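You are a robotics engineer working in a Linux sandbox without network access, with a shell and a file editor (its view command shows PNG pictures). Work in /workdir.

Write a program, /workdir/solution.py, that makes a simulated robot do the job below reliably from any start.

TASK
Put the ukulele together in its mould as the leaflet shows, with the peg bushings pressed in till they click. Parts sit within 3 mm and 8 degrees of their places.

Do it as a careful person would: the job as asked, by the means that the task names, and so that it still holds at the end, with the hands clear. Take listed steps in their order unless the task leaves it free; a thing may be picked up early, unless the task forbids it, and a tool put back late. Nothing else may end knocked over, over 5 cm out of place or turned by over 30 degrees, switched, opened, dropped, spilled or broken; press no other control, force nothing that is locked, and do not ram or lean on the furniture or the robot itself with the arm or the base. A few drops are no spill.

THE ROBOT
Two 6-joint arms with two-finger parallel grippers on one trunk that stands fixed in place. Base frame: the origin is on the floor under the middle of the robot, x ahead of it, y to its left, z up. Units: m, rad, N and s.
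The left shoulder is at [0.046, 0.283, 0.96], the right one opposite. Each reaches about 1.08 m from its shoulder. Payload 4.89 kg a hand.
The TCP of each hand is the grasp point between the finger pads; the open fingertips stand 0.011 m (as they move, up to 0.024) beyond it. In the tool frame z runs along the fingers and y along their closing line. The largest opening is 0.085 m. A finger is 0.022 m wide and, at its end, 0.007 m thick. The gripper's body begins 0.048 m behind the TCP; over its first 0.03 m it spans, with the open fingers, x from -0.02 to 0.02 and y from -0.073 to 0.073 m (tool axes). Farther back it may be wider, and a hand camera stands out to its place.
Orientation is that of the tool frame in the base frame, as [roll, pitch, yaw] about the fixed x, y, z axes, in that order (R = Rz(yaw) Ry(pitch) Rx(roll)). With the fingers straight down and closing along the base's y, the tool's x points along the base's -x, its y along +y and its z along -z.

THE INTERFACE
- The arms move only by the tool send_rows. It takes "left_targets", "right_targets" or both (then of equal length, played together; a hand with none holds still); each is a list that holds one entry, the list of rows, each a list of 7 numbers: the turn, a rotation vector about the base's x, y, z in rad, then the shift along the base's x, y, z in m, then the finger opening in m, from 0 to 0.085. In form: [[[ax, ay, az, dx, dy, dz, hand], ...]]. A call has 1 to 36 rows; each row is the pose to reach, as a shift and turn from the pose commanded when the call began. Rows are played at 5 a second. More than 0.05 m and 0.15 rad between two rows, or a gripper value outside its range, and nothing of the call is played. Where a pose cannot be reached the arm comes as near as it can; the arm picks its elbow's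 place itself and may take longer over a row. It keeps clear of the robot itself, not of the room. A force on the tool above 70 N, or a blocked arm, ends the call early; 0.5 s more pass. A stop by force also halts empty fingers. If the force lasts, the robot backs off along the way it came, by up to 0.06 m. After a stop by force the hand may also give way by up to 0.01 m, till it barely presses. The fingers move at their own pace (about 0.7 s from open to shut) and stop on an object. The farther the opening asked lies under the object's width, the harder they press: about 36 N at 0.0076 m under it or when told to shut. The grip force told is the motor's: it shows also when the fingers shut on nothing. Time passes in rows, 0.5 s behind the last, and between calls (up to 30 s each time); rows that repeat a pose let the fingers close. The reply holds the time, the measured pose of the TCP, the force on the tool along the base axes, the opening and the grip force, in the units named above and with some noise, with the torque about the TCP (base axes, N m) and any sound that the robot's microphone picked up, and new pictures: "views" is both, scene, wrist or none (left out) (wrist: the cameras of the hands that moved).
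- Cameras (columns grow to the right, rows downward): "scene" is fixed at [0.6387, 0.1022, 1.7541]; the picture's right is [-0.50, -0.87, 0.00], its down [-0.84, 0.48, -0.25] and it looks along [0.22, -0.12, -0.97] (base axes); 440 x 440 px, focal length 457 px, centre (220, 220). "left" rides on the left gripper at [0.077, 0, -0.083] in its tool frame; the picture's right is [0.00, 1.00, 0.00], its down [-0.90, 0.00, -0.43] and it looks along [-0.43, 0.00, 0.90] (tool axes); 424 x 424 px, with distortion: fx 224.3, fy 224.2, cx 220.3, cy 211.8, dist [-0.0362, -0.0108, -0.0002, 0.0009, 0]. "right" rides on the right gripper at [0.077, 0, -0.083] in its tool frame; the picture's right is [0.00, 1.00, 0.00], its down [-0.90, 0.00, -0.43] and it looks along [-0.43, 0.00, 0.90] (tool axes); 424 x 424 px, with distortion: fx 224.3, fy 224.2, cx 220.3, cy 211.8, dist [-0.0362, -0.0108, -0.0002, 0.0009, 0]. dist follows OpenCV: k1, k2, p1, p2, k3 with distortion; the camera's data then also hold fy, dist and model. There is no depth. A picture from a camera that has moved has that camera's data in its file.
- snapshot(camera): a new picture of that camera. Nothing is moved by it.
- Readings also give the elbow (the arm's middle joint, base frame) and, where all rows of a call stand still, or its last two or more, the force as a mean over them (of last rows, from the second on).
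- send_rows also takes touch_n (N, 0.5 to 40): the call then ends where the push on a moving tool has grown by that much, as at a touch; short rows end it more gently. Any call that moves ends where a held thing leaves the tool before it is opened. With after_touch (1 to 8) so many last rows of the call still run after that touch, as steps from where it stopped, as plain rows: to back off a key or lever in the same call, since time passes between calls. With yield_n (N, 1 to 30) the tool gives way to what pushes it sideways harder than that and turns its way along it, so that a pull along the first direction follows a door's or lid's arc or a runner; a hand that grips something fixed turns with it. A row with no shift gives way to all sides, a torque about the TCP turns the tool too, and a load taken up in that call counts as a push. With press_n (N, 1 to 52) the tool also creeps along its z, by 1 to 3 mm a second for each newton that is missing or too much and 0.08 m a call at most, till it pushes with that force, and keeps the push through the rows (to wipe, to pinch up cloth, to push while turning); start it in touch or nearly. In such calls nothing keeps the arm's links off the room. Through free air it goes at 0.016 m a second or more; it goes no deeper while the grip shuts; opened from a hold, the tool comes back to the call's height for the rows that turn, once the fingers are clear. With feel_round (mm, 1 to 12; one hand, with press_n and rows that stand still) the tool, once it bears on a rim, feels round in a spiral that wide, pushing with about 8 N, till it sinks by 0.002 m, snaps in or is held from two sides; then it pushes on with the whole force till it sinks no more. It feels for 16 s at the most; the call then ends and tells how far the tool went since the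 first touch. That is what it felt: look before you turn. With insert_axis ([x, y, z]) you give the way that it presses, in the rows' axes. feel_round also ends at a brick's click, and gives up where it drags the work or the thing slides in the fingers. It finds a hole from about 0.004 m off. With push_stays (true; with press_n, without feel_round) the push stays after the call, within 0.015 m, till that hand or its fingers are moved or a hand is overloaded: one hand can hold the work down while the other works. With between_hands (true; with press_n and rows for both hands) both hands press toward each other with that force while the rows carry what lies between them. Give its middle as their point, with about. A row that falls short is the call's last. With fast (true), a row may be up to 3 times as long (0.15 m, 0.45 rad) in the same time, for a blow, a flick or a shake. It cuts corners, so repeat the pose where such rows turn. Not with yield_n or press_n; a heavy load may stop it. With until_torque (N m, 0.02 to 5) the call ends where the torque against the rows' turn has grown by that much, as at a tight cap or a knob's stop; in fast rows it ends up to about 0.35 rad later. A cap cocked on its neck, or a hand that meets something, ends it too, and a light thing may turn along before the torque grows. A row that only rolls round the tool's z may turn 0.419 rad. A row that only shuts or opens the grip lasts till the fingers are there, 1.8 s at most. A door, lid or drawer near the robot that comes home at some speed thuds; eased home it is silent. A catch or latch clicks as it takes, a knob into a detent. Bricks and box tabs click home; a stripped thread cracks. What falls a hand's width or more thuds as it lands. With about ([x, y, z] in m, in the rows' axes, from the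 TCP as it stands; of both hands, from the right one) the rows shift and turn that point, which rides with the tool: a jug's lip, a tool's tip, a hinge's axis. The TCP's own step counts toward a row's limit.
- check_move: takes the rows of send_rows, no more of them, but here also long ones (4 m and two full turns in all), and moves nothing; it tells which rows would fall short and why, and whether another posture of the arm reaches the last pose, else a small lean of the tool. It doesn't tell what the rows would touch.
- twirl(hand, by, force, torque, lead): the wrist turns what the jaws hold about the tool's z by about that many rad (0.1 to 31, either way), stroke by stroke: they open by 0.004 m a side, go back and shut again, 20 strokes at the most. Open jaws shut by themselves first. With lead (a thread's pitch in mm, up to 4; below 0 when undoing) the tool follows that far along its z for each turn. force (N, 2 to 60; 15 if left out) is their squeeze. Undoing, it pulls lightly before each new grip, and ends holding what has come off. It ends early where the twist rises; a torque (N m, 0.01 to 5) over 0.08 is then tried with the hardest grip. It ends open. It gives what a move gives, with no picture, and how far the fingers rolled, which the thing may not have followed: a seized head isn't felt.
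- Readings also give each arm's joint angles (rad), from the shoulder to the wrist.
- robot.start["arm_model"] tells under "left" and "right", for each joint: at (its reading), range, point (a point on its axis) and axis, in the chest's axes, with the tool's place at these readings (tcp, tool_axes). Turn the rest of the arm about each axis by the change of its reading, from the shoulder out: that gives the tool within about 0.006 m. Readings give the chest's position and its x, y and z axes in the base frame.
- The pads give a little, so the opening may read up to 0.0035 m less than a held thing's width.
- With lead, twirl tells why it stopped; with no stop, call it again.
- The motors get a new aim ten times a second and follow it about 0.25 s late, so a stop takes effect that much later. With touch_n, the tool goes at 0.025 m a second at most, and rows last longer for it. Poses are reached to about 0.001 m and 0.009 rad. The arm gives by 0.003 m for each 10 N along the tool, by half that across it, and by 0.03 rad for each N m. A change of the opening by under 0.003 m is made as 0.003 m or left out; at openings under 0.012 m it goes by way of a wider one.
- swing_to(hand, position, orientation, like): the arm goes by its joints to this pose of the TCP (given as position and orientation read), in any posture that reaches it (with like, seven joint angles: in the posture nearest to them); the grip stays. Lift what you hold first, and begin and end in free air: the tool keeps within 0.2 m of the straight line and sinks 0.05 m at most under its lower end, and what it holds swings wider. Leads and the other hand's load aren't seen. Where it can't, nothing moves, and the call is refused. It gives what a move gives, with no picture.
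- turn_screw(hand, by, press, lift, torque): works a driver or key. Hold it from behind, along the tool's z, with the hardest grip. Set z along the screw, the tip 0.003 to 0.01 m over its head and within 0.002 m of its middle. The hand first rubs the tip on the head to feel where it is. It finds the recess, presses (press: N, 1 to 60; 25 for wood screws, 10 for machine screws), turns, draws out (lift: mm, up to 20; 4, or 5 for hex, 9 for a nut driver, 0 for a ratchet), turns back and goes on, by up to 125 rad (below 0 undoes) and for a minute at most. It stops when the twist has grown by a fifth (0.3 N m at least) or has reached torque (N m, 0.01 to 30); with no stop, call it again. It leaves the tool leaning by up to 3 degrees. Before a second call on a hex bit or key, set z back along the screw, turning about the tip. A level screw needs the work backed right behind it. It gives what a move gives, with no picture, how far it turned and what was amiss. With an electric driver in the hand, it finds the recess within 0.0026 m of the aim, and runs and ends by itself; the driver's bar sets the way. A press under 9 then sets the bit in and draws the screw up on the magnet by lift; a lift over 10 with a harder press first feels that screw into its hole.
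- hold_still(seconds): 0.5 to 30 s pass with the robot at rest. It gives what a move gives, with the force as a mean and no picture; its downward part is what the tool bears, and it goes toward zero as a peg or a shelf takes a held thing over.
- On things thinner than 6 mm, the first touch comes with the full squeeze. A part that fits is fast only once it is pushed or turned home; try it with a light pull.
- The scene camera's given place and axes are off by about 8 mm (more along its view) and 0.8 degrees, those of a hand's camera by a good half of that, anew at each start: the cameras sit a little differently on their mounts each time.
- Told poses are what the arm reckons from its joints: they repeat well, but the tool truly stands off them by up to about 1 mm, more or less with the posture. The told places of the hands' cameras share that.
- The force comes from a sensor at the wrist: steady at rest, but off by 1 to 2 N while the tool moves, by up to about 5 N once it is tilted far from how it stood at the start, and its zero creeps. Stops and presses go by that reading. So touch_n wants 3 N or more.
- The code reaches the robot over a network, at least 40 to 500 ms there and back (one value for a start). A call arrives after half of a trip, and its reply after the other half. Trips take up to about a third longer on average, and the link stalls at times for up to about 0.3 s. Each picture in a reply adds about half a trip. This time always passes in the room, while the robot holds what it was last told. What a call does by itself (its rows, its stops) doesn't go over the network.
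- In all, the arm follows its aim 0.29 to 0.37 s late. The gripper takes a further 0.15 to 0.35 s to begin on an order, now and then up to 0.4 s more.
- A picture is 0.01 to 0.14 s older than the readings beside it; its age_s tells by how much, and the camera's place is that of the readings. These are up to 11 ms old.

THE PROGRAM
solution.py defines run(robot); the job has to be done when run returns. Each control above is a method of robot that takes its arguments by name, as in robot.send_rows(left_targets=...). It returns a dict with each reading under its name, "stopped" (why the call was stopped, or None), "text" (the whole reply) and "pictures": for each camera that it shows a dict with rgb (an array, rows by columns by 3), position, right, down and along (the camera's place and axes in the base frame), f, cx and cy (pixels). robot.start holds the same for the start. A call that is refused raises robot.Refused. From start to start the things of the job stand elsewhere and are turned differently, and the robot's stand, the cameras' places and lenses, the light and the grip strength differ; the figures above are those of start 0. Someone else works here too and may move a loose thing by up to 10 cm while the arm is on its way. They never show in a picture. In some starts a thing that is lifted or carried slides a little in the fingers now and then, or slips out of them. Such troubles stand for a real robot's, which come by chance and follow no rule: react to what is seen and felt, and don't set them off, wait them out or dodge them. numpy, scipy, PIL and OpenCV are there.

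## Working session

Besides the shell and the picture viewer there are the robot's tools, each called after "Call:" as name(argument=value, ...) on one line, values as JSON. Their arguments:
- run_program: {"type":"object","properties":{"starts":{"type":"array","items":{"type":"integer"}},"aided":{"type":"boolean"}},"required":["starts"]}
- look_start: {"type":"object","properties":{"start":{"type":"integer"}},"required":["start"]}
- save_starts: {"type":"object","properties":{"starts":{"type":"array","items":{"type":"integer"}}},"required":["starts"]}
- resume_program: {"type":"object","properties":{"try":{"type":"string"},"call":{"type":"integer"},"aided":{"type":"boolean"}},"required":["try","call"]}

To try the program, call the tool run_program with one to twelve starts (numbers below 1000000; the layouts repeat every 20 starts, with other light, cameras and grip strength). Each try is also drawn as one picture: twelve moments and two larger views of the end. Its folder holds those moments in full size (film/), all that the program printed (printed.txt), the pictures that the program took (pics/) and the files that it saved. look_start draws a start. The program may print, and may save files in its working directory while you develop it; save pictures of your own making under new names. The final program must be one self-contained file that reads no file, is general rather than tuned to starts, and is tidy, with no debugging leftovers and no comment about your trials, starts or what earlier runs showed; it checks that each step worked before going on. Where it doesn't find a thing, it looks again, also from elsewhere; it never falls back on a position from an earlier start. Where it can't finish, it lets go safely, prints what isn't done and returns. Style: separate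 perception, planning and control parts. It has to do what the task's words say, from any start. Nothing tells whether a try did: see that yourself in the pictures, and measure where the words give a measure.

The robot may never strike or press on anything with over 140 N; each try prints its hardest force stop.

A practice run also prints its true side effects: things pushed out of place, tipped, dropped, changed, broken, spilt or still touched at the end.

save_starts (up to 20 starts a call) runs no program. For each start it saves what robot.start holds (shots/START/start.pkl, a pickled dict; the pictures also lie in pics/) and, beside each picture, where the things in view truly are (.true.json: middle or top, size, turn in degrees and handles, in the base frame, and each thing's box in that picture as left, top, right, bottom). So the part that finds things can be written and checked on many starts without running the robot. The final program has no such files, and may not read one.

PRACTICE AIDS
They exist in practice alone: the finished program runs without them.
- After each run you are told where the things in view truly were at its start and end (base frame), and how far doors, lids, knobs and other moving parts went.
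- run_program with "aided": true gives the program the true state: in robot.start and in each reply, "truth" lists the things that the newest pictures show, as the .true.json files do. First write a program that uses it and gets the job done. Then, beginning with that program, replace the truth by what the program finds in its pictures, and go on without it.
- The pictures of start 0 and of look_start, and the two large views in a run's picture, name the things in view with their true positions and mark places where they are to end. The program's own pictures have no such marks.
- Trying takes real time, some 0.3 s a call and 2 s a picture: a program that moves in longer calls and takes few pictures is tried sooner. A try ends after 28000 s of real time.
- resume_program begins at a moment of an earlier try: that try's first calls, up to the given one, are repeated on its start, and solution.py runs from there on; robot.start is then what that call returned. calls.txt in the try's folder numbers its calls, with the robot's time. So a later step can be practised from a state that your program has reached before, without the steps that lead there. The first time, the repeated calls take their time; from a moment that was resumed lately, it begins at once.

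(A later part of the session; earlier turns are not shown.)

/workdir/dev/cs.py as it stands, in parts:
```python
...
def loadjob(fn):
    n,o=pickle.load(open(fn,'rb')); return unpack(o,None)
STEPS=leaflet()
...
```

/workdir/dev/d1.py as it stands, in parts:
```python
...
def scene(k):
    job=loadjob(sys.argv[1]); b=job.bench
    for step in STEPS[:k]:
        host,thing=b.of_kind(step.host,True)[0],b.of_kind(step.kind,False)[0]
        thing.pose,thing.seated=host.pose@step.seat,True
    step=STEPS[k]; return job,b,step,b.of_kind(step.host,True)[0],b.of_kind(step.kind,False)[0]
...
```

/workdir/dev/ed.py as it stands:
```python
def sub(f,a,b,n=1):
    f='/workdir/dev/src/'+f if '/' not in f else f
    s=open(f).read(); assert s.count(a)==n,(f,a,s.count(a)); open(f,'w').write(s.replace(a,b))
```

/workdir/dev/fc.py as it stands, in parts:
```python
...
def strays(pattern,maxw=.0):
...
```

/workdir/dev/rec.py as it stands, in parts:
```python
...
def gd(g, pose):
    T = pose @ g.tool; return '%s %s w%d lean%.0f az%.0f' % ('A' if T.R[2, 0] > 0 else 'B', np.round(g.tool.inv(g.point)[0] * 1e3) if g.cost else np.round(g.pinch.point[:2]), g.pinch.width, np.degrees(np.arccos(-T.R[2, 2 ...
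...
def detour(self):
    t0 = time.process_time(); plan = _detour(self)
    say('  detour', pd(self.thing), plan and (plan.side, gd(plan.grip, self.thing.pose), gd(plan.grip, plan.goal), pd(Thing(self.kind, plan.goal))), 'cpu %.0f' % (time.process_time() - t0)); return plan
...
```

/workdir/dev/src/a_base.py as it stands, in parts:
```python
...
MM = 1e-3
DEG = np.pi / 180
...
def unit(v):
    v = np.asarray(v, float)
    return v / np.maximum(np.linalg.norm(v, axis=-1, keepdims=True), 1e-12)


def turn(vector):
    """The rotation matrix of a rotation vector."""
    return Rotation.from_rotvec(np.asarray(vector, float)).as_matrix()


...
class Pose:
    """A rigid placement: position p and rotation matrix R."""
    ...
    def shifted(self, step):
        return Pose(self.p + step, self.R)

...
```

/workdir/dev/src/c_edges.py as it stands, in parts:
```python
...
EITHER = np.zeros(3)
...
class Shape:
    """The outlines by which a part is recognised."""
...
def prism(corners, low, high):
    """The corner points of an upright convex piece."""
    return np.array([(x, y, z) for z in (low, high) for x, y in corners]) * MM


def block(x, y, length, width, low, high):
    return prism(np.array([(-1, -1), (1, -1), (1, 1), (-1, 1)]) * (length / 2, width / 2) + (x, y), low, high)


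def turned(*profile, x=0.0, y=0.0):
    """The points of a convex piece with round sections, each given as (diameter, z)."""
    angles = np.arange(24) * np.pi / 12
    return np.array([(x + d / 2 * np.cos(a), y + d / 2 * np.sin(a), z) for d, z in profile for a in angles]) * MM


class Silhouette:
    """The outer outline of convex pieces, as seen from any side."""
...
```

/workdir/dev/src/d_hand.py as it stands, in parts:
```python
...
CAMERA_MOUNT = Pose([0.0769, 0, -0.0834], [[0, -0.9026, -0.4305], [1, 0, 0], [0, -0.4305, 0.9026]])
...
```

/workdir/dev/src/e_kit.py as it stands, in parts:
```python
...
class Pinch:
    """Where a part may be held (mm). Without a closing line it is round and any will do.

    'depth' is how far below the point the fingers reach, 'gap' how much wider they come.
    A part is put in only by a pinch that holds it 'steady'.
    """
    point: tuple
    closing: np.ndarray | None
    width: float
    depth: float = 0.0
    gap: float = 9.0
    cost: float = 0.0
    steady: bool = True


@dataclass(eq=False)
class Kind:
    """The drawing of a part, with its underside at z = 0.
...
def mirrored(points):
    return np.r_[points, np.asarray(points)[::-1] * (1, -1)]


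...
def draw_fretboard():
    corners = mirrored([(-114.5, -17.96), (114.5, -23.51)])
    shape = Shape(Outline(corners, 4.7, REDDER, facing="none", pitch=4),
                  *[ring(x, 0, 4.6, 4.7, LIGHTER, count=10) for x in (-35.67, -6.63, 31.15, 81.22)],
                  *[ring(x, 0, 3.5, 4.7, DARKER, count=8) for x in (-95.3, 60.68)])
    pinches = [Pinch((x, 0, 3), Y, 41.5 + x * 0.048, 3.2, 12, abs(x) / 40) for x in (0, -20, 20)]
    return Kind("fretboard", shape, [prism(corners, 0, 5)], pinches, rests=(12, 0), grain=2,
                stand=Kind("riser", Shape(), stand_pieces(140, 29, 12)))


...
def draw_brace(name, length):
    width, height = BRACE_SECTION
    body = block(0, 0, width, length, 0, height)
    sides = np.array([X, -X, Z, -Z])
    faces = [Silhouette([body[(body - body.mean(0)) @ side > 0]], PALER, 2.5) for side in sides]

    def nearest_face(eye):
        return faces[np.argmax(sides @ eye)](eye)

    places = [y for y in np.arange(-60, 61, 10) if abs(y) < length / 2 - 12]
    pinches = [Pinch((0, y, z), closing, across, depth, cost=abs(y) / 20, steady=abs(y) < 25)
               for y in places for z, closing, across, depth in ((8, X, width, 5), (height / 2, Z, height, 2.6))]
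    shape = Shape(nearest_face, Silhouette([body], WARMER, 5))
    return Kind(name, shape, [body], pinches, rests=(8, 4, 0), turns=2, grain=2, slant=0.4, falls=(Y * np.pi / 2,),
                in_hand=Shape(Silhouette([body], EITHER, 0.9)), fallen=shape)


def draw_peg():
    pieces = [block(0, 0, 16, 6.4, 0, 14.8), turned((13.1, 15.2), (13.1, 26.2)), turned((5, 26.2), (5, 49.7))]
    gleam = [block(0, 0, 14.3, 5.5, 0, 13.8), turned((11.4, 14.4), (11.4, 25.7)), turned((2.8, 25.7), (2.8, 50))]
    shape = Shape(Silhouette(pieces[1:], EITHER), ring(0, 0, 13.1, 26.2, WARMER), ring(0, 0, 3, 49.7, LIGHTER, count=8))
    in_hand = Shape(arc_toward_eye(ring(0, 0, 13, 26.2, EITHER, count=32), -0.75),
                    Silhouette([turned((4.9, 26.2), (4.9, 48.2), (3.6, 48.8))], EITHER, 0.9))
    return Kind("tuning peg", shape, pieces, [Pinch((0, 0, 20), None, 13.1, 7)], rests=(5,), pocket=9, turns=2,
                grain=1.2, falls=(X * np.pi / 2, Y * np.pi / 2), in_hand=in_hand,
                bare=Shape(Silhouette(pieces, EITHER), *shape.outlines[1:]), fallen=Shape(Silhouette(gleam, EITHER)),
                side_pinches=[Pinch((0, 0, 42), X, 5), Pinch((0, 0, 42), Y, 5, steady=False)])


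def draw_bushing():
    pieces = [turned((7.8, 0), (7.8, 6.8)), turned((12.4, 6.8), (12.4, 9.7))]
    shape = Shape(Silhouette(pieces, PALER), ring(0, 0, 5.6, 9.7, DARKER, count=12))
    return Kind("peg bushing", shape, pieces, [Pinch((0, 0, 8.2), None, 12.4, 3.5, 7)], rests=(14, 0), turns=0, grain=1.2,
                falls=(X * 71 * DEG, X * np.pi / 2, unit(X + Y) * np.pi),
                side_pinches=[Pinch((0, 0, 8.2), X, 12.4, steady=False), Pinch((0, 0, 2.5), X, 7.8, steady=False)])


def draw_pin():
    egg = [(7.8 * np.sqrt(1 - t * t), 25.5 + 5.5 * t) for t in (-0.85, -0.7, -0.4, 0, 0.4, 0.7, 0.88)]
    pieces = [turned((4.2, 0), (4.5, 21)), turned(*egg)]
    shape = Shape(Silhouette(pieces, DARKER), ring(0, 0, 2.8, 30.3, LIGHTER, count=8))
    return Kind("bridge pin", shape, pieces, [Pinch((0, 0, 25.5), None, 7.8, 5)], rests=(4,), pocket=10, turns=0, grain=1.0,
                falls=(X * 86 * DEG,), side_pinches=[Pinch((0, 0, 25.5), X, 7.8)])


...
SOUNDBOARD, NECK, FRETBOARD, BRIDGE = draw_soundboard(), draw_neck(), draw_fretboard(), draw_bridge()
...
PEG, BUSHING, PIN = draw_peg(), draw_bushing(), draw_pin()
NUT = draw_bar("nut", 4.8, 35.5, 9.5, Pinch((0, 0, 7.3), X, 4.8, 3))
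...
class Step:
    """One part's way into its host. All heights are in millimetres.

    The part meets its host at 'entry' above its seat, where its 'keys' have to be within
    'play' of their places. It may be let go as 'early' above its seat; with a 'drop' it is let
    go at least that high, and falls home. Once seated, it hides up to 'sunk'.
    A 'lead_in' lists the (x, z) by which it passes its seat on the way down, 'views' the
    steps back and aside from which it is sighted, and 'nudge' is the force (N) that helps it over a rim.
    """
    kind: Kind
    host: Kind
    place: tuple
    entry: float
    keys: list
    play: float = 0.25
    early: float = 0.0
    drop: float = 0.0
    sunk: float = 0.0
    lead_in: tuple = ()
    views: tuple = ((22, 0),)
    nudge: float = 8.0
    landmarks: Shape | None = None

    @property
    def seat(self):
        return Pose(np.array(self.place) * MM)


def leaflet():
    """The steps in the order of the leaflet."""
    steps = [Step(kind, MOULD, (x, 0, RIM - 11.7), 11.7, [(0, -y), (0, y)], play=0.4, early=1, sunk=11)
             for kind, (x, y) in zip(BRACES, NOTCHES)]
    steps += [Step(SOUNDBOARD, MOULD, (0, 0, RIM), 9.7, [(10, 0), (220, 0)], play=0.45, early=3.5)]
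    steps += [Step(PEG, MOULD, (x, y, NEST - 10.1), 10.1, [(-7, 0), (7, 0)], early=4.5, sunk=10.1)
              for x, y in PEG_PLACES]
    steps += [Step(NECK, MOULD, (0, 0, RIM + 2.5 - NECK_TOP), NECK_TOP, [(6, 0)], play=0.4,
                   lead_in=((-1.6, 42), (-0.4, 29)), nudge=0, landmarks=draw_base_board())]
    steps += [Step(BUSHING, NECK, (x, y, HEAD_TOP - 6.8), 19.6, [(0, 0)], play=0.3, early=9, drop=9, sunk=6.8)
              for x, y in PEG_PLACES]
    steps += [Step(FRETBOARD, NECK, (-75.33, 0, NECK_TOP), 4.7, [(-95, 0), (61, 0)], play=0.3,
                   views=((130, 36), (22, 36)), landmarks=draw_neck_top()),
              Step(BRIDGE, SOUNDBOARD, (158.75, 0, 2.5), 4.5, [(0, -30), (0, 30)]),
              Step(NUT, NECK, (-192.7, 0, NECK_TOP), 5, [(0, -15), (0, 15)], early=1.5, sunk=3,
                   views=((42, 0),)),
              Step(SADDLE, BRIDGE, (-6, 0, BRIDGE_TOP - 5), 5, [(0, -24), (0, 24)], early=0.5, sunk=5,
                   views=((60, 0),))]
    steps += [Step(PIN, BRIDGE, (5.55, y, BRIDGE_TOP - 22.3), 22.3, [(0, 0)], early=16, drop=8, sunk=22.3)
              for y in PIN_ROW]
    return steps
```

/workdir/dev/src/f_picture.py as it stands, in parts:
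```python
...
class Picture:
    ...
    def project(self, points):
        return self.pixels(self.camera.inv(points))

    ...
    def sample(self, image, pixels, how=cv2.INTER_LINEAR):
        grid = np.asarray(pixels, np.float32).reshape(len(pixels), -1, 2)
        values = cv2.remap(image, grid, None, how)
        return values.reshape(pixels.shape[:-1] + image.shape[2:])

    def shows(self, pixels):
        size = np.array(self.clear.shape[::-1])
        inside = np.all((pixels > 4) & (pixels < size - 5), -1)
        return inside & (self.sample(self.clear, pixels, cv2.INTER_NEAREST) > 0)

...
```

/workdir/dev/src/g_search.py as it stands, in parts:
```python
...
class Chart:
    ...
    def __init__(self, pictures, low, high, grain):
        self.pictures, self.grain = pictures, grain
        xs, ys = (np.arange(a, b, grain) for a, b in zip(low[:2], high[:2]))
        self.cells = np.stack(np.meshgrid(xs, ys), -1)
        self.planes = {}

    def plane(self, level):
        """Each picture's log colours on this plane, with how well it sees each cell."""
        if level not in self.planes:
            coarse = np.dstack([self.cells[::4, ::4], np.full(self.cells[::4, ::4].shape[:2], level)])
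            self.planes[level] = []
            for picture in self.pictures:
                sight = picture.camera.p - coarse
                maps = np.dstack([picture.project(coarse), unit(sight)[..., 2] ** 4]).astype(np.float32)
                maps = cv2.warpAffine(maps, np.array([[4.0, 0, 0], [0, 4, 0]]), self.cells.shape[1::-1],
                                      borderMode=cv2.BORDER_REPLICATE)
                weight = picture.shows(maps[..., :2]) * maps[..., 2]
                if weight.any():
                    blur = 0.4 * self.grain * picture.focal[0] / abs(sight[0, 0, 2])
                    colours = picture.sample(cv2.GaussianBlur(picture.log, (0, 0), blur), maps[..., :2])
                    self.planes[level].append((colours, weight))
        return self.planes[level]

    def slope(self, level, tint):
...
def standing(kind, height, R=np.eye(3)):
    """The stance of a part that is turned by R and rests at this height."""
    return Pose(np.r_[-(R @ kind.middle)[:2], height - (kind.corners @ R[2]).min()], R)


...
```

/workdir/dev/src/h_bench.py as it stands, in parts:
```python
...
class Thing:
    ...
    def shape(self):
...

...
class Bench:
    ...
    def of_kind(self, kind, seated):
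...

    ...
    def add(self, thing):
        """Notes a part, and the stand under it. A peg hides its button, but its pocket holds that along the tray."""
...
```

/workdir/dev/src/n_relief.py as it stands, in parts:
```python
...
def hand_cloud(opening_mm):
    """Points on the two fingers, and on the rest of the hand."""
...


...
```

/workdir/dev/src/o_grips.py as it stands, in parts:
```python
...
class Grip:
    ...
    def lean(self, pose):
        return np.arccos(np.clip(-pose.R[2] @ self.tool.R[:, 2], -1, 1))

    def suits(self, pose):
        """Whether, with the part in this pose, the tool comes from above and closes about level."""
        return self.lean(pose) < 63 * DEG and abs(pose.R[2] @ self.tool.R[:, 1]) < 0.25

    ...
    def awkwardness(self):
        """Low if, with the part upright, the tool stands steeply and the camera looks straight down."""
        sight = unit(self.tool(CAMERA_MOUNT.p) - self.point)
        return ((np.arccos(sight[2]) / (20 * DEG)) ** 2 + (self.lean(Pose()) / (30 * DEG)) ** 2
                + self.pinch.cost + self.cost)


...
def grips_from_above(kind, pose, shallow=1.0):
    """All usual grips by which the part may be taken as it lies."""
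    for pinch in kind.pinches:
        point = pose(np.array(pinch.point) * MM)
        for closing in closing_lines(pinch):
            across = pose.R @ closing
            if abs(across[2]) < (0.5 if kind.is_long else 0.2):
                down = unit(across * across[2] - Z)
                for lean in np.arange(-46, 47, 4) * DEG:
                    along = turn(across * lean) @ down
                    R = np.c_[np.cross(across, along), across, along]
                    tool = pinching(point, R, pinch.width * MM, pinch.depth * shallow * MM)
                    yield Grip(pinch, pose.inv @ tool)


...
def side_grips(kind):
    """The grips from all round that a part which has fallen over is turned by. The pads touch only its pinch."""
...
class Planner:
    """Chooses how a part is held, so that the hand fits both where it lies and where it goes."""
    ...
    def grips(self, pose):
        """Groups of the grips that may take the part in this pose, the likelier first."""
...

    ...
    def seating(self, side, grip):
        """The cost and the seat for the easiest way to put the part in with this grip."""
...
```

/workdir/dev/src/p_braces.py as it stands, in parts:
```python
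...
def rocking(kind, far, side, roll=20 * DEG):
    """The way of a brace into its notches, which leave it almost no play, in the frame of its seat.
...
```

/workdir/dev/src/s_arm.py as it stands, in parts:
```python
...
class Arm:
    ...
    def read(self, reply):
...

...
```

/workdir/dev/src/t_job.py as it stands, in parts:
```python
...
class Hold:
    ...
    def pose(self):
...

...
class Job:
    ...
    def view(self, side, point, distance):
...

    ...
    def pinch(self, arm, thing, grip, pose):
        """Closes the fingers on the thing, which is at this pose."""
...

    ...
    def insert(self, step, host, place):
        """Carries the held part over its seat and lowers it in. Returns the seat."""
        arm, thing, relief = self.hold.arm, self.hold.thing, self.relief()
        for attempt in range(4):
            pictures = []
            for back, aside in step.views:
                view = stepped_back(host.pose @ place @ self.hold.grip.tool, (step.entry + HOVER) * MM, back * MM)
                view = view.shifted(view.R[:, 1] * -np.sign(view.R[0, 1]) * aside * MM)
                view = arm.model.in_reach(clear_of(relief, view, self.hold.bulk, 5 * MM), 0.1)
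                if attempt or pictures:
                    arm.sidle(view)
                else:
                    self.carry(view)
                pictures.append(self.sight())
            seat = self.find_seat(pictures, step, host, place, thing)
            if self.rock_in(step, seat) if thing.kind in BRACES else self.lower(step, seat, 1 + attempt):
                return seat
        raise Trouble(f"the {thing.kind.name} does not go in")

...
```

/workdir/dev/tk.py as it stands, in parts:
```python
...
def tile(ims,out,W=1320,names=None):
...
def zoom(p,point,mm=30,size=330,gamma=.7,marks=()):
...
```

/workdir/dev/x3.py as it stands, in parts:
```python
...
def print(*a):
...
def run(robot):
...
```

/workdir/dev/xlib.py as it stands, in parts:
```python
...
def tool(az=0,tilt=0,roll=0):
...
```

View /workdir/v/a.png

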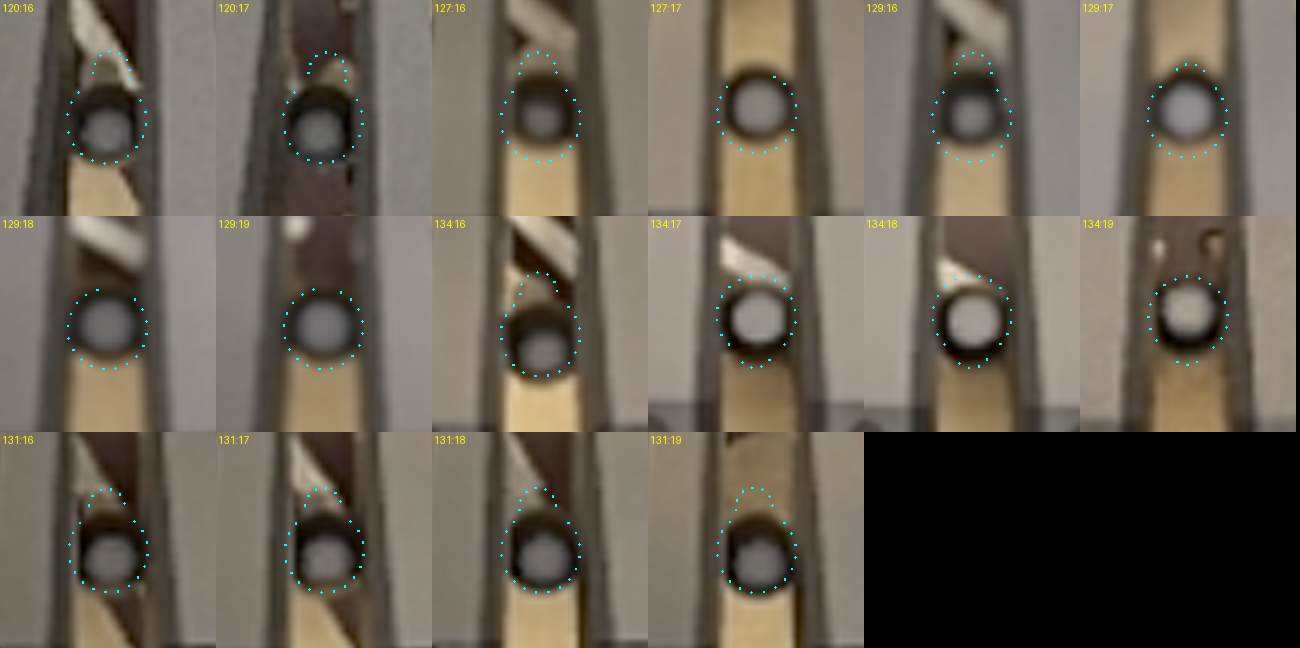

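```bash
cd /workdir/dev; cat > t2.py <<'E'
exec(open('/workdir/dev/cs.py').read())
job=loadjob('/workdir/runs/040_start131/state16.pkl'); b=job.bench
for k in (16,17,18,19):
    step=STEPS[k]; host,thing=b.of_kind(step.host,True)[0],b.of_kind(step.kind,False)[0]; P=Planner(b,job.models,thing,step,host.pose); seen=set()
    for g in P.grips(thing.pose)[0]:
        T=thing.pose@g.tool; key=(T.R[2,0]>0,round(np.degrees(g.lean(Pose()))))
        if key in seen or key[1]>36: continue
        seen.add(key)
        for side in ('right',):
            c,seat=P.seating(side,g)
            if c<np.inf: print(k,side,gd(g,seat),'sight %.0f'%np.degrees(np.arccos(unit(g.tool(CAMERA_MOUNT.p)-g.point)[2])),'%.1f'%c,end=' | ')
    print(); thing.pose,thing.seated=host.pose@step.seat,True
E
python t2.py; cat > t1.py <<'E'
exec(open('/workdir/dev/fc.py').read().split("if __name__")[0])
ims=[];N=[]
for n,kind,P,b,album,c,yaw,tilt in strays('039_*'):
    if kind in (PIN,PEG) and len(ims)<12:
        for p in P[:2]: ims.append(zoom(p,c,22 if kind is PIN else 32,325)); N.append('%s %s'%(n,tilt))
tile(ims,'a',W=1300,names=N)
E
python t1.py
```

```text
16 right B [0 0] w7 lean34 az75 sight 68 13.3 | 16 right B [0 0] w7 lean30 az75 sight 64 11.7 | 16 right B [0 0] w7 lean26 az60 sight 60 10.3 | 16 right B [0 0] w7 lean22 az60 sight 56 9.0 | 16 right B [0 0] w7 lean18 az30 sight 52 8.0 | 16 right A [0 0] w7 lean14 az-15 sight 25 1.8 | 16 right A [0 0] w7 lean18 az-30 sight 21 1.5 | 16 right A [0 0] w7 lean22 az-30 sight 17 1.3 | 16 right A [0 0] w7 lean26 az-30 sight 13 1.2 | 16 right A [0 0] w7 lean30 az-30 sight 9 1.2 | 16 right A [0 0] w7 lean34 az-30 sight 5 1.4 | 
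17 right B [0 0] w7 lean34 az75 sight 68 13.3 | 17 right B [0 0] w7 lean30 az75 sight 64 11.7 | 17 right B [0 0] w7 lean26 az75 sight 60 10.2 | 17 right B [0 0] w7 lean22 az60 sight 56 9.0 | 17 right B [0 0] w7 lean18 az60 sight 52 7.8 | 17 right A [0 0] w7 lean10 az0 sight 29 2.4 | 17 right A [0 0] w7 lean14 az-30 sight 25 1.8 | 17 right A [0 0] w7 lean18 az-30 sight 21 1.5 | 17 right A [0 0] w7 lean22 az-30 sight 17 1.3 | 17 right A [0 0] w7 lean26 az-30 sight 13 1.2 | 17 right A [0 0] w7 lean30 az-30 sight 9 1.2 | 17 right A [0 0] w7 lean34 az-30 sight 5 1.4 | 
18 right B [0 0] w7 lean34 az90 sight 68 13.1 | 18 right B [0 0] w7 lean30 az90 sight 64 11.6 | 18 right B [0 0] w7 lean26 az75 sight 60 10.2 | 18 right B [0 0] w7 lean22 az75 sight 56 8.9 | 18 right B [0 0] w7 lean18 az75 sight 52 7.6 | 18 right B [0 0] w7 lean14 az60 sight 48 6.6 | 18 right A [0 0] w7 lean10 az-30 sight 29 2.3 | 18 right A [0 0] w7 lean14 az-30 sight 25 1.8 | 18 right A [0 0] w7 lean18 az-30 sight 21 1.5 | 18 right A [0 0] w7 lean22 az-30 sight 17 1.3 | 18 right A [0 0] w7 lean26 az-30 sight 13 1.2 | 18 right A [0 0] w7 lean30 az-30 sight 9 1.3 | 18 right A [0 0] w7 lean34 az-30 sight 5 1.4 | 
19 right B [0 0] w7 lean34 az90 sight 68 13.1 | 19 right B [0 0] w7 lean30 az90 sight 64 11.6 | 19 right B [0 0] w7 lean26 az90 sight 60 10.1 | 19 right B [0 0] w7 lean22 az90 sight 56 8.8 | 19 right B [0 0] w7 lean18 az90 sight 52 7.5 | 19 right B [0 0] w7 lean14 az75 sight 48 6.5 | 19 right B [0 0] w7 lean10 az60 sight 44 5.6 | 19 right A [0 0] w7 lean6 az-30 sight 33 2.8 | 19 right A [0 0] w7 lean10 az-30 sight 29 2.3 | 19 right A [0 0] w7 lean14 az-30 sight 25 1.8 | 19 right A [0 0] w7 lean18 az-15 sight 21 1.5 | 19 right A [0 0] w7 lean22 az-15 sight 17 1.3 | 19 right A [0 0] w7 lean26 az-30 sight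 13 1.2 | 19 right A [0 0] w7 lean30 az-30 sight 9 1.3 | 19 right A [0 0] w7 lean34 az-30 sight 5 1.4 | 
```

View /workdir/v/a.png

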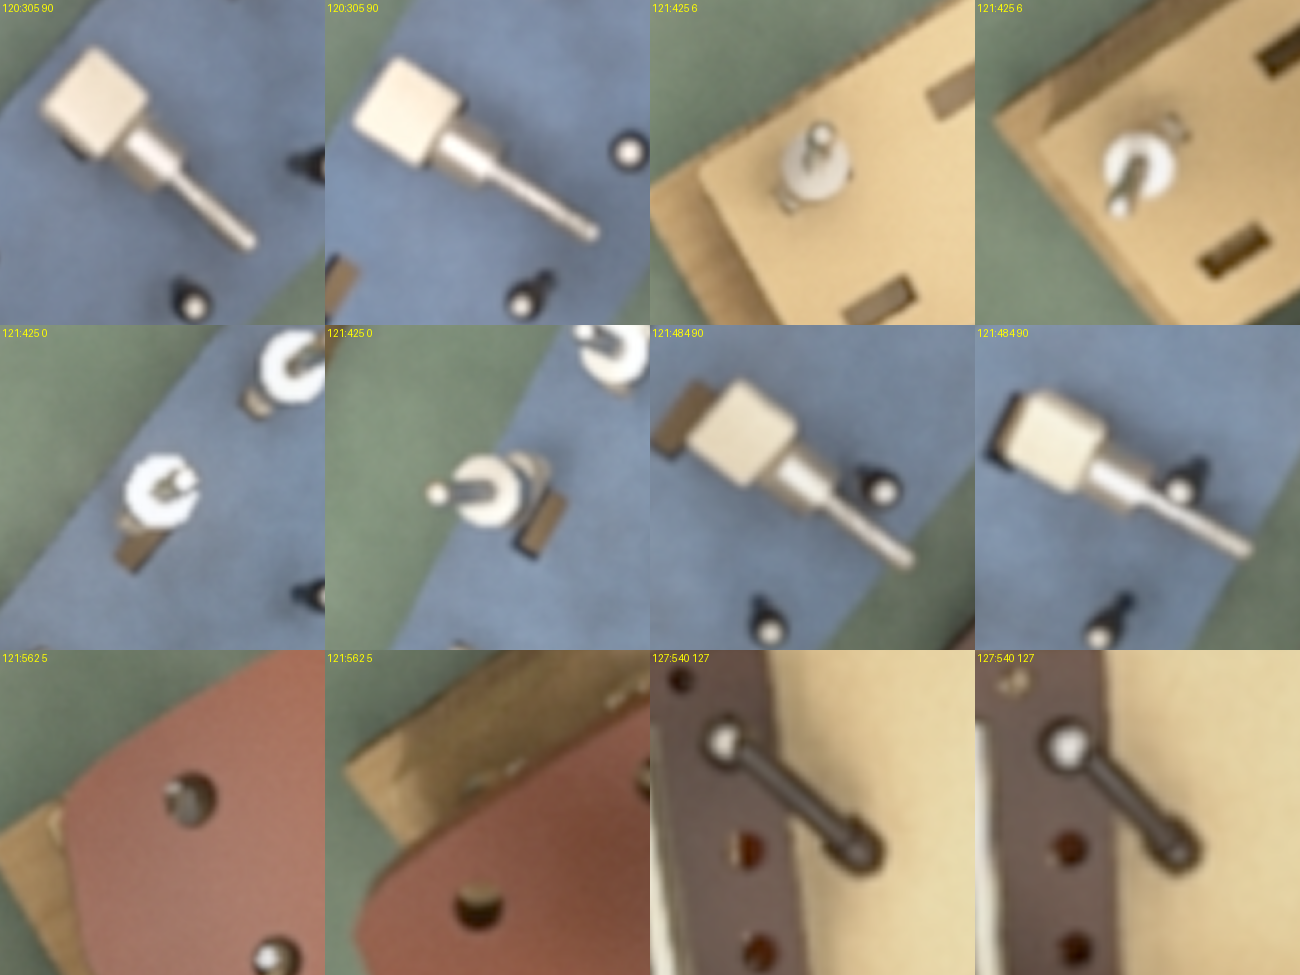

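```bash
cd /workdir/dev; cat ed.py
cat > t3.py <<'E'
exec(open('/workdir/dev/d1.py').read().split('for k in map')[0])
import cProfile,pstats
job,b,step,host,thing=scene(8); kind=step.kind
R=kind.lies[3]; thing.pose=Pose((.8426,-.0261,0))@standing(kind,b.floor,R); thing.astray=True
P=Planner(b,job.models,thing,step,host.pose)
cProfile.run('print(P.detour())','/tmp/p'); pstats.Stats('/tmp/p').sort_stats('cumtime').print_stats(22)
print([len(side_grips(k)) for k in (BUSHING,PIN,PEG,NUT,BRIDGE)],[len(x) for x in hand_cloud(20)])
E
python t3.py /workdir/runs/039_start129/state00.pkl 1 | cut -c1-150 | tail -32
```

```text
def sub(f,a,b,n=1):
    f='/workdir/dev/src/'+f if '/' not in f else f
    s=open(f).read(); assert s.count(a)==n,(f,a,s.count(a)); open(f,'w').write(s.replace(a,b))

         37376900 function calls (37376565 primitive calls) in 59.351 seconds

   Ordered by: cumulative time
   List reduced from 151 to 22 due to restriction <22>

   ncalls  tottime  percall  cumtime  percall filename:lineno(function)
        1    0.000    0.000   59.385   59.385 {built-in method builtins.exec}
        1    0.000    0.000   59.385   59.385 <string>:1(<module>)
        1    0.000    0.000   59.385   59.385 /workdir/dev/src/o_grips.py:259(detour)
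     75/3    0.000    0.000   59.357   19.786 {built-in method builtins.next}
    146/2    0.001    0.000   58.753   29.376 /workdir/dev/src/o_grips.py:252(onward)
    121/2    0.017    0.000   58.725   29.363 /workdir/dev/src/o_grips.py:256(<genexpr>)
      814    0.747    0.001   40.558    0.050 /workdir/dev/src/o_grips.py:241(transfer)
    60703    0.401    0.000   25.479    0.000 /workdir/dev/src/o_grips.py:122(strain)
       72    0.091    0.001   18.780    0.261 /workdir/dev/src/o_grips.py:178(direct)
    19436    0.090    0.000   17.067    0.001 /workdir/dev/src/o_grips.py:159(taking)
    24155    0.114    0.000   16.775    0.001 /workdir/dev/src/o_grips.py:233(setting)
   143914    4.168    0.000   16.302    0.000 /workdir/dev/src/m_kinematics.py:46(posture)
    22726    0.338    0.000   14.403    0.001 /workdir/dev/src/o_grips.py:111(overlap)
    60703    0.844    0.000   14.270    0.000 /workdir/dev/src/m_kinematics.py:65(reaches)
    92000    0.717    0.000   10.218    0.000 /workdir/dev/src/h_bench.py:76(clearance)
   953952    4.302    0.000    9.698    0.000 /workdir/dev/src/o_grips.py:19(lean)
    92006    5.413    0.000    8.724    0.000 /workdir/dev/src/h_bench.py:68(height)
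       73    0.078    0.001    7.843    0.107 /workdir/dev/src/o_grips.py:154(grips)
      713    0.076    0.000    7.722    0.011 /workdir/dev/src/o_grips.py:167(seating)


[1630, 1440, 1656, 2160, 6480] [2364, 1942]
```

```bash
cd /workdir/dev; cp -r src old/src_040; python - <<'E'
exec(open('ed.py').read())
import re,glob
sub('a_base.py','''def turn(vector):''','''def cross(a, b):
    return np.array([a[1] * b[2] - a[2] * b[1], a[2] * b[0] - a[0] * b[2], a[0] * b[1] - a[1] * b[0]])


def turn(vector):''')
for f in ('a_base','d_hand','h_bench','m_kinematics','o_grips'):
    f=f'src/{f}.py'; s=open(f).read(); open(f,'w').write(s.replace('np.cross(','cross('))
sub('o_grips.py','''        return np.arccos(np.clip(-pose.R[2] @ self.tool.R[:, 2], -1, 1))''','''        return np.arccos(-0.999999 * (pose.R[2] @ self.tool.R[:, 2]))''')
sub('o_grips.py','''        return self.lean(pose) < 63 * DEG and abs(pose.R[2] @ self.tool.R[:, 1]) < 0.25''','''        _, across, along = pose.R[2] @ self.tool.R
        return along < -0.45 and abs(across) < 0.25''')
sub('o_grips.py','''        """Low if, with the part upright, the tool stands steeply and the camera looks straight down."""
        sight = unit(self.tool(CAMERA_MOUNT.p) - self.point)
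        return ((np.arccos(sight[2]) / (20 * DEG)) ** 2 + (self.lean(Pose()) / (30 * DEG)) ** 2
                + self.pinch.cost + self.cost)''','''        """Low if, with the part upright, the tool stands steeply and the camera has the best view of it."""
        sight = np.arccos(unit(self.tool(CAMERA_MOUNT.p) - self.point)[2]) / DEG
        return ((sight - self.pinch.sight) / 20) ** 2 + (self.lean(Pose()) / (30 * DEG)) ** 2 + self.pinch.cost + self.cost''')
sub('e_kit.py','''    A part is put in only by a pinch that holds it 'steady'.
''','''    A part is put in only by a pinch that holds it 'steady'. In the fingers it is best
    seen at 'sight' degrees from its upright.
''')
sub('e_kit.py','''    steady: bool = True
''','''    steady: bool = True
    sight: float = 0.0
''')
# search: no plane cache
sub('g_search.py','''        self.planes = {}

    def plane(self, level):
        """Each picture's log colours on this plane, with how well it sees each cell."""
        if level not in self.planes:
            coarse = np.dstack([self.cells[::4, ::4], np.full(self.cells[::4, ::4].shape[:2], level)])
            self.planes[level] = []
            for picture in self.pictures:
                sight = picture.camera.p - coarse
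                maps = np.dstack([picture.project(coarse), unit(sight)[..., 2] ** 4]).astype(np.float32)
                maps = cv2.warpAffine(maps, np.array([[4.0, 0, 0], [0, 4, 0]]), self.cells.shape[1::-1],
                                      borderMode=cv2.BORDER_REPLICATE)
                weight = picture.shows(maps[..., :2]) * maps[..., 2]
                if weight.any():
                    blur = 0.4 * self.grain * picture.focal[0] / abs(sight[0, 0, 2])
                    colours = picture.sample(cv2.GaussianBlur(picture.log, (0, 0), blur), maps[..., :2])
                    self.planes[level].append((colours, weight))
        return self.planes[level]
''','''
    def plane(self, level):
        """Each picture's log colours on this plane, with how well it sees each cell."""
        coarse = np.dstack([self.cells[::4, ::4], np.full(self.cells[::4, ::4].shape[:2], level)])
        for picture in self.pictures:
            sight = picture.camera.p - coarse
            maps = np.dstack([picture.project(coarse), unit(sight)[..., 2] ** 4]).astype(np.float32)
            maps = cv2.warpAffine(maps, np.array([[4.0, 0, 0], [0, 4, 0]]), self.cells.shape[1::-1],
                                  borderMode=cv2.BORDER_REPLICATE)
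            weight = picture.shows(maps[..., :2]) * maps[..., 2]
            if weight.any():
                blur = 0.4 * self.grain * picture.focal[0] / max(sight[0, 0, 2], 0.03)
                yield picture.sample(cv2.GaussianBlur(picture.log, (0, 0), blur), maps[..., :2]), weight
''')
# pins
sub('e_kit.py','''    pieces = [turned((4.2, 0), (4.5, 21)), turned(*egg)]''','''    pieces = [turned((2.4, 0), (4, 1.3), (4.5, 21)), turned(*egg)]''')
sub('e_kit.py','''    return Kind("bridge pin", shape, pieces, [Pinch((0, 0, 25.5), None, 7.8, 5)], rests=(4,), pocket=10, turns=0, grain=1.0,
                falls=(X * 86 * DEG,), side_pinches=[Pinch((0, 0, 25.5), X, 7.8)])''','''    return Kind("bridge pin", shape, pieces, [Pinch((0, 0, 25.5), None, 7.8, 5, sight=28)], rests=(4,), pocket=10, turns=0,
                grain=1.0, falls=(X * 86 * DEG,), in_hand=Shape(Silhouette(pieces, EITHER, 0.7)),
                side_pinches=[Pinch((0, 0, 25.5), X, 7.8, sight=28), Pinch((0, 0, 5), X, 4.2, steady=False)])''')
sub('e_kit.py','''Pinch((0, 0, 42), Y, 5, steady=False)])''','''Pinch((0, 0, 42), Y, 5)])''')
sub('e_kit.py','''falls=(X * 71 * DEG, X * np.pi / 2, unit(X + Y) * np.pi),''','''falls=(X * 71 * DEG, unit(X + Y) * np.pi),''')
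sub('e_kit.py','''    A 'lead_in' lists the (x, z) by which it passes its seat on the way down, 'views' the
    steps back and aside from which it is sighted, and 'nudge' is the force (N) that helps it over a rim.''','''    A 'lead_in' lists the (x, z) by which it passes its seat on the way down, and 'nudge' is the force (N)
    that helps it over a rim. It is sighted from its 'views': a step back, and steps along the host's x and y.''')
sub('e_kit.py','views: tuple = ((22, 0),)','views: tuple = ((22, 0, 0),)')
sub('e_kit.py','views=((130, 36), (22, 36))','views=((130, 0, -36), (22, 0, -36))')
sub('e_kit.py','views=((42, 0),)','views=((42, 0, 0),)')
sub('e_kit.py','views=((60, 0),)','views=((60, 0, 0),)')
sub('e_kit.py','''early=16, drop=8, sunk=22.3)
''','''early=16, drop=8, sunk=22.3,
                   views=((15, 26, 0),))
''')
sub('t_job.py','''            for back, aside in step.views:''','''            for back, *aside in step.views:''')
sub('t_job.py','''view.shifted(view.R[:, 1] * -np.sign(view.R[0, 1]) * aside * MM)''','''view.shifted(host.pose.R[:, :2] @ aside * MM)''')
# long parts in slices
sub('e_kit.py','''    return Kind(name, shape, [body], pinches, rests=(8, 4, 0)''','''    slices = [block(0, y, width, length / 8, 0, height) for y in (np.arange(8) - 3.5) * length / 8]
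    return Kind(name, shape, slices, pinches, rests=(8, 4, 0)''')
sub('e_kit.py','''    return Kind("fretboard", shape, [prism(corners, 0, 5)], pinches''','''    marks = np.linspace(*corners[:2], 9)
    slices = [prism(mirrored(marks[k:k + 2]), 0, 5) for k in range(8)]
    return Kind("fretboard", shape, slices, pinches''')
E
grep -n "kind.pieces\|\.pieces" src/c_edges.py src/e_kit.py | head; cat src/c_edges.py | sed -n 1,200p
```

```text
src/c_edges.py:148:        self.pieces, self.tint, self.pitch = pieces, tint, pitch * MM
src/c_edges.py:151:        pieces = [np.maximum(piece, (-1, -1, level)) for piece in self.pieces if piece[:, 2].max() > level]
src/c_edges.py:155:        sight = np.concatenate(self.pieces).mean(0) - eye
src/c_edges.py:163:        rims = [piece[cv2.convexHull(flat(piece), returnPoints=False)[:, 0]] for piece in self.pieces]
src/e_kit.py:50:        self.corners = np.concatenate(self.pieces)
src/e_kit.py:61:        return (self.fallen or Shape(Silhouette(self.pieces, EITHER, self.grain))).on_any_ground


# ======================================================================================
# Drawings of the gripper and the kit
# ======================================================================================

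@dataclass
class Edges:
    """Sample points on the outlines that a part shows, in the part's own frame."""
    point: np.ndarray
    tangent: np.ndarray
    outward: np.ndarray
    tint: np.ndarray

    @staticmethod
    def join(parts):
        return Edges(*(np.concatenate([getattr(e, name) for e in parts])
                       for name in ("point", "tangent", "outward", "tint")))

    def only(self, chosen):
        return Edges(self.point[chosen], self.tangent[chosen], self.outward[chosen],
                     self.tint[chosen])


# How the inside of an outline differs from its outside, as weights on log red, green, blue.
LIGHTER = np.array([0.35, 0.45, 0.2])
DARKER = -LIGHTER
REDDER = np.array([1.0, -1.0, 0.0])
WARMER = np.array([0.7, 0.0, -0.7])
PALER = 0.6 * (LIGHTER + WARMER)
EITHER = np.zeros(3)


class Outline:
    """A level line through corners (mm), with the inside on its left.

    With a depth it is the top of a wall. Where that wall faces the camera, 'facing' says
    whether its "top" edge, its "foot" or "none" of them is to be matched.
    """

    def __init__(self, corners, z, tint, closed=True, depth=0.0, facing="top", pitch=2.0,
                 margin=0.8):
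        corners = np.asarray(corners, float)
        ends = np.roll(corners, -1, 0)
        points, tangents = [], []
        for a, b in list(zip(corners, ends))[:None if closed else -1]:
            length = np.linalg.norm(b - a)
            count = max(1, round((length - 2 * margin) / pitch))
            at = margin + (np.arange(count) + 0.5) / count * (length - 2 * margin)
            points.append(a + np.outer(at / length, b - a))
            tangents.append(np.tile(unit(b - a), (count, 1)))
        points, tangents = np.concatenate(points), np.concatenate(tangents)
        tangents = np.c_[tangents, np.zeros(len(points))]
        self.edges = Edges(np.c_[points, np.full(len(points), z)] * MM, tangents,
                           np.cross(tangents, Z), np.tile(tint, (len(points), 1)))
        self.depth, self.facing = depth * MM, facing

    def __call__(self, eye):
        e = self.edges
        if self.facing == "top":
            return e
        faces = np.sum((eye - e.point) * e.outward, 1) > 0
        if self.facing == "none":
            return e.only(~faces)
        return Edges(e.point - np.outer(faces, Z * self.depth), e.tangent, e.outward, e.tint)


def ring(x, y, diameter, z, tint, count=14, **wall):
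    angles = np.arange(count) * 2 * np.pi / count
    radius = diameter / 2 / np.cos(np.pi / count)
    corners = np.c_[x + radius * np.cos(angles), y + radius * np.sin(angles)]
    return Outline(corners, z, tint, pitch=99, margin=0, **wall)


def arc_toward_eye(outline, least):
    """The part of a ring whose normals make at least this cosine with the way to the eye."""
    def arc(eye):
        edges = outline(eye)
        return edges.only(edges.outward @ unit(eye * (1, 1, 0)) > least)
    return arc


def box(x, y, length, width, z, tint, **wall):
    corners = np.array([(-1, -1), (1, -1), (1, 1), (-1, 1)]) * (length / 2, width / 2) + (x, y)
    return Outline(corners, z, tint, **wall)


def both_sides(corners, z, tint, **wall):
    """An open line on the side of negative y, and its mirror image."""
    corners = np.asarray(corners, float)
    return [Outline(c, z, tint, closed=False, **wall) for c in (corners, corners[::-1] * (1, -1))]


def curve(knots, inset=0.0, count=90):
    """A smooth line through the knots, moved to its left by inset."""
    knots = np.asarray(knots, float)
    marks = np.r_[0, np.cumsum(np.linalg.norm(np.diff(knots, axis=0), axis=1))]
    spline, at = CubicSpline(marks, knots), np.linspace(0, marks[-1], count)
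    return spline(at) + inset * unit(spline(at, 1))[:, ::-1] * (-1, 1)


class Shape:
    """The outlines by which a part is recognised."""

    def __init__(self, *outlines):
        self.outlines = outlines

    def __call__(self, eye):
        return Edges.join([outline(eye) for outline in self.outlines])

    def above(self, level):
        """What shows of a part that is sunk in up to this level (mm)."""
        return Shape(*[outline.above(level * MM) if isinstance(outline, Silhouette) else outline
                       for outline in self.outlines])

    def on_any_ground(self, eye):
        """The same edges, whichever side of them is the lighter."""
        edges = self(eye)
        return Edges(edges.point, edges.tangent, edges.outward, 0 * edges.tint)


def line(a, b, outward, tint, count=8):
    """A straight edge from a to b (mm) that is always in view."""
    points = np.linspace(a, b, count) * MM
    edges = Edges(points, *(np.tile(v, (count, 1)) for v in (unit(np.subtract(b, a)), outward, tint)))
    return lambda eye: edges


def prism(corners, low, high):
    """The corner points of an upright convex piece."""
    return np.array([(x, y, z) for z in (low, high) for x, y in corners]) * MM


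def block(x, y, length, width, low, high):
    return prism(np.array([(-1, -1), (1, -1), (1, 1), (-1, 1)]) * (length / 2, width / 2) + (x, y), low, high)


def turned(*profile, x=0.0, y=0.0):
    """The points of a convex piece with round sections, each given as (diameter, z)."""
    angles = np.arange(24) * np.pi / 12
    return np.array([(x + d / 2 * np.cos(a), y + d / 2 * np.sin(a), z) for d, z in profile for a in angles]) * MM


class Silhouette:
    """The outer outline of convex pieces, as seen from any side."""

    def __init__(self, pieces, tint, pitch=1.2):
        self.pieces, self.tint, self.pitch = pieces, tint, pitch * MM

    def above(self, level):
        pieces = [np.maximum(piece, (-1, -1, level)) for piece in self.pieces if piece[:, 2].max() > level]
        return Silhouette(pieces, self.tint, self.pitch / MM)

    def __call__(self, eye):
        sight = np.concatenate(self.pieces).mean(0) - eye
        ahead = unit(sight)
        across = np.linalg.svd(ahead[None])[2][1:]
        across[1] = np.cross(ahead, across[0])

        def flat(points):
            return np.float32((sight @ ahead) / MM * (points - eye) @ across.T / ((points - eye) @ ahead)[:, None])

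        rims = [piece[cv2.convexHull(flat(piece), returnPoints=False)[:, 0]] for piece in self.pieces]
        found = []
        for rim in rims:
            steps = np.roll(rim, -1, 0) - rim
            seen = np.linalg.norm(np.cross(steps, ahead), axis=1) + 1e-9
            marks = np.r_[0, np.cumsum(seen)]
            at = np.arange(self.pitch / 2, marks[-1], self.pitch)
            side = np.searchsorted(marks, at) - 1
            points = rim[side] + steps[side] * ((at - marks[side]) / seen[side])[:, None]
            edges = Edges(points, unit(steps[side]), unit(np.cross(steps[side], points - eye)),
                          np.tile(self.tint, (len(at), 1)))
            others = [flat(other) for other in rims if other is not rim]
            found.append(edges.only(np.array([
                all(cv2.pointPolygonTest(other, tuple(map(float, p)), True) < -0.45 for other in others)
                for p in flat(points)], bool)))
        return Edges.join(found)
```

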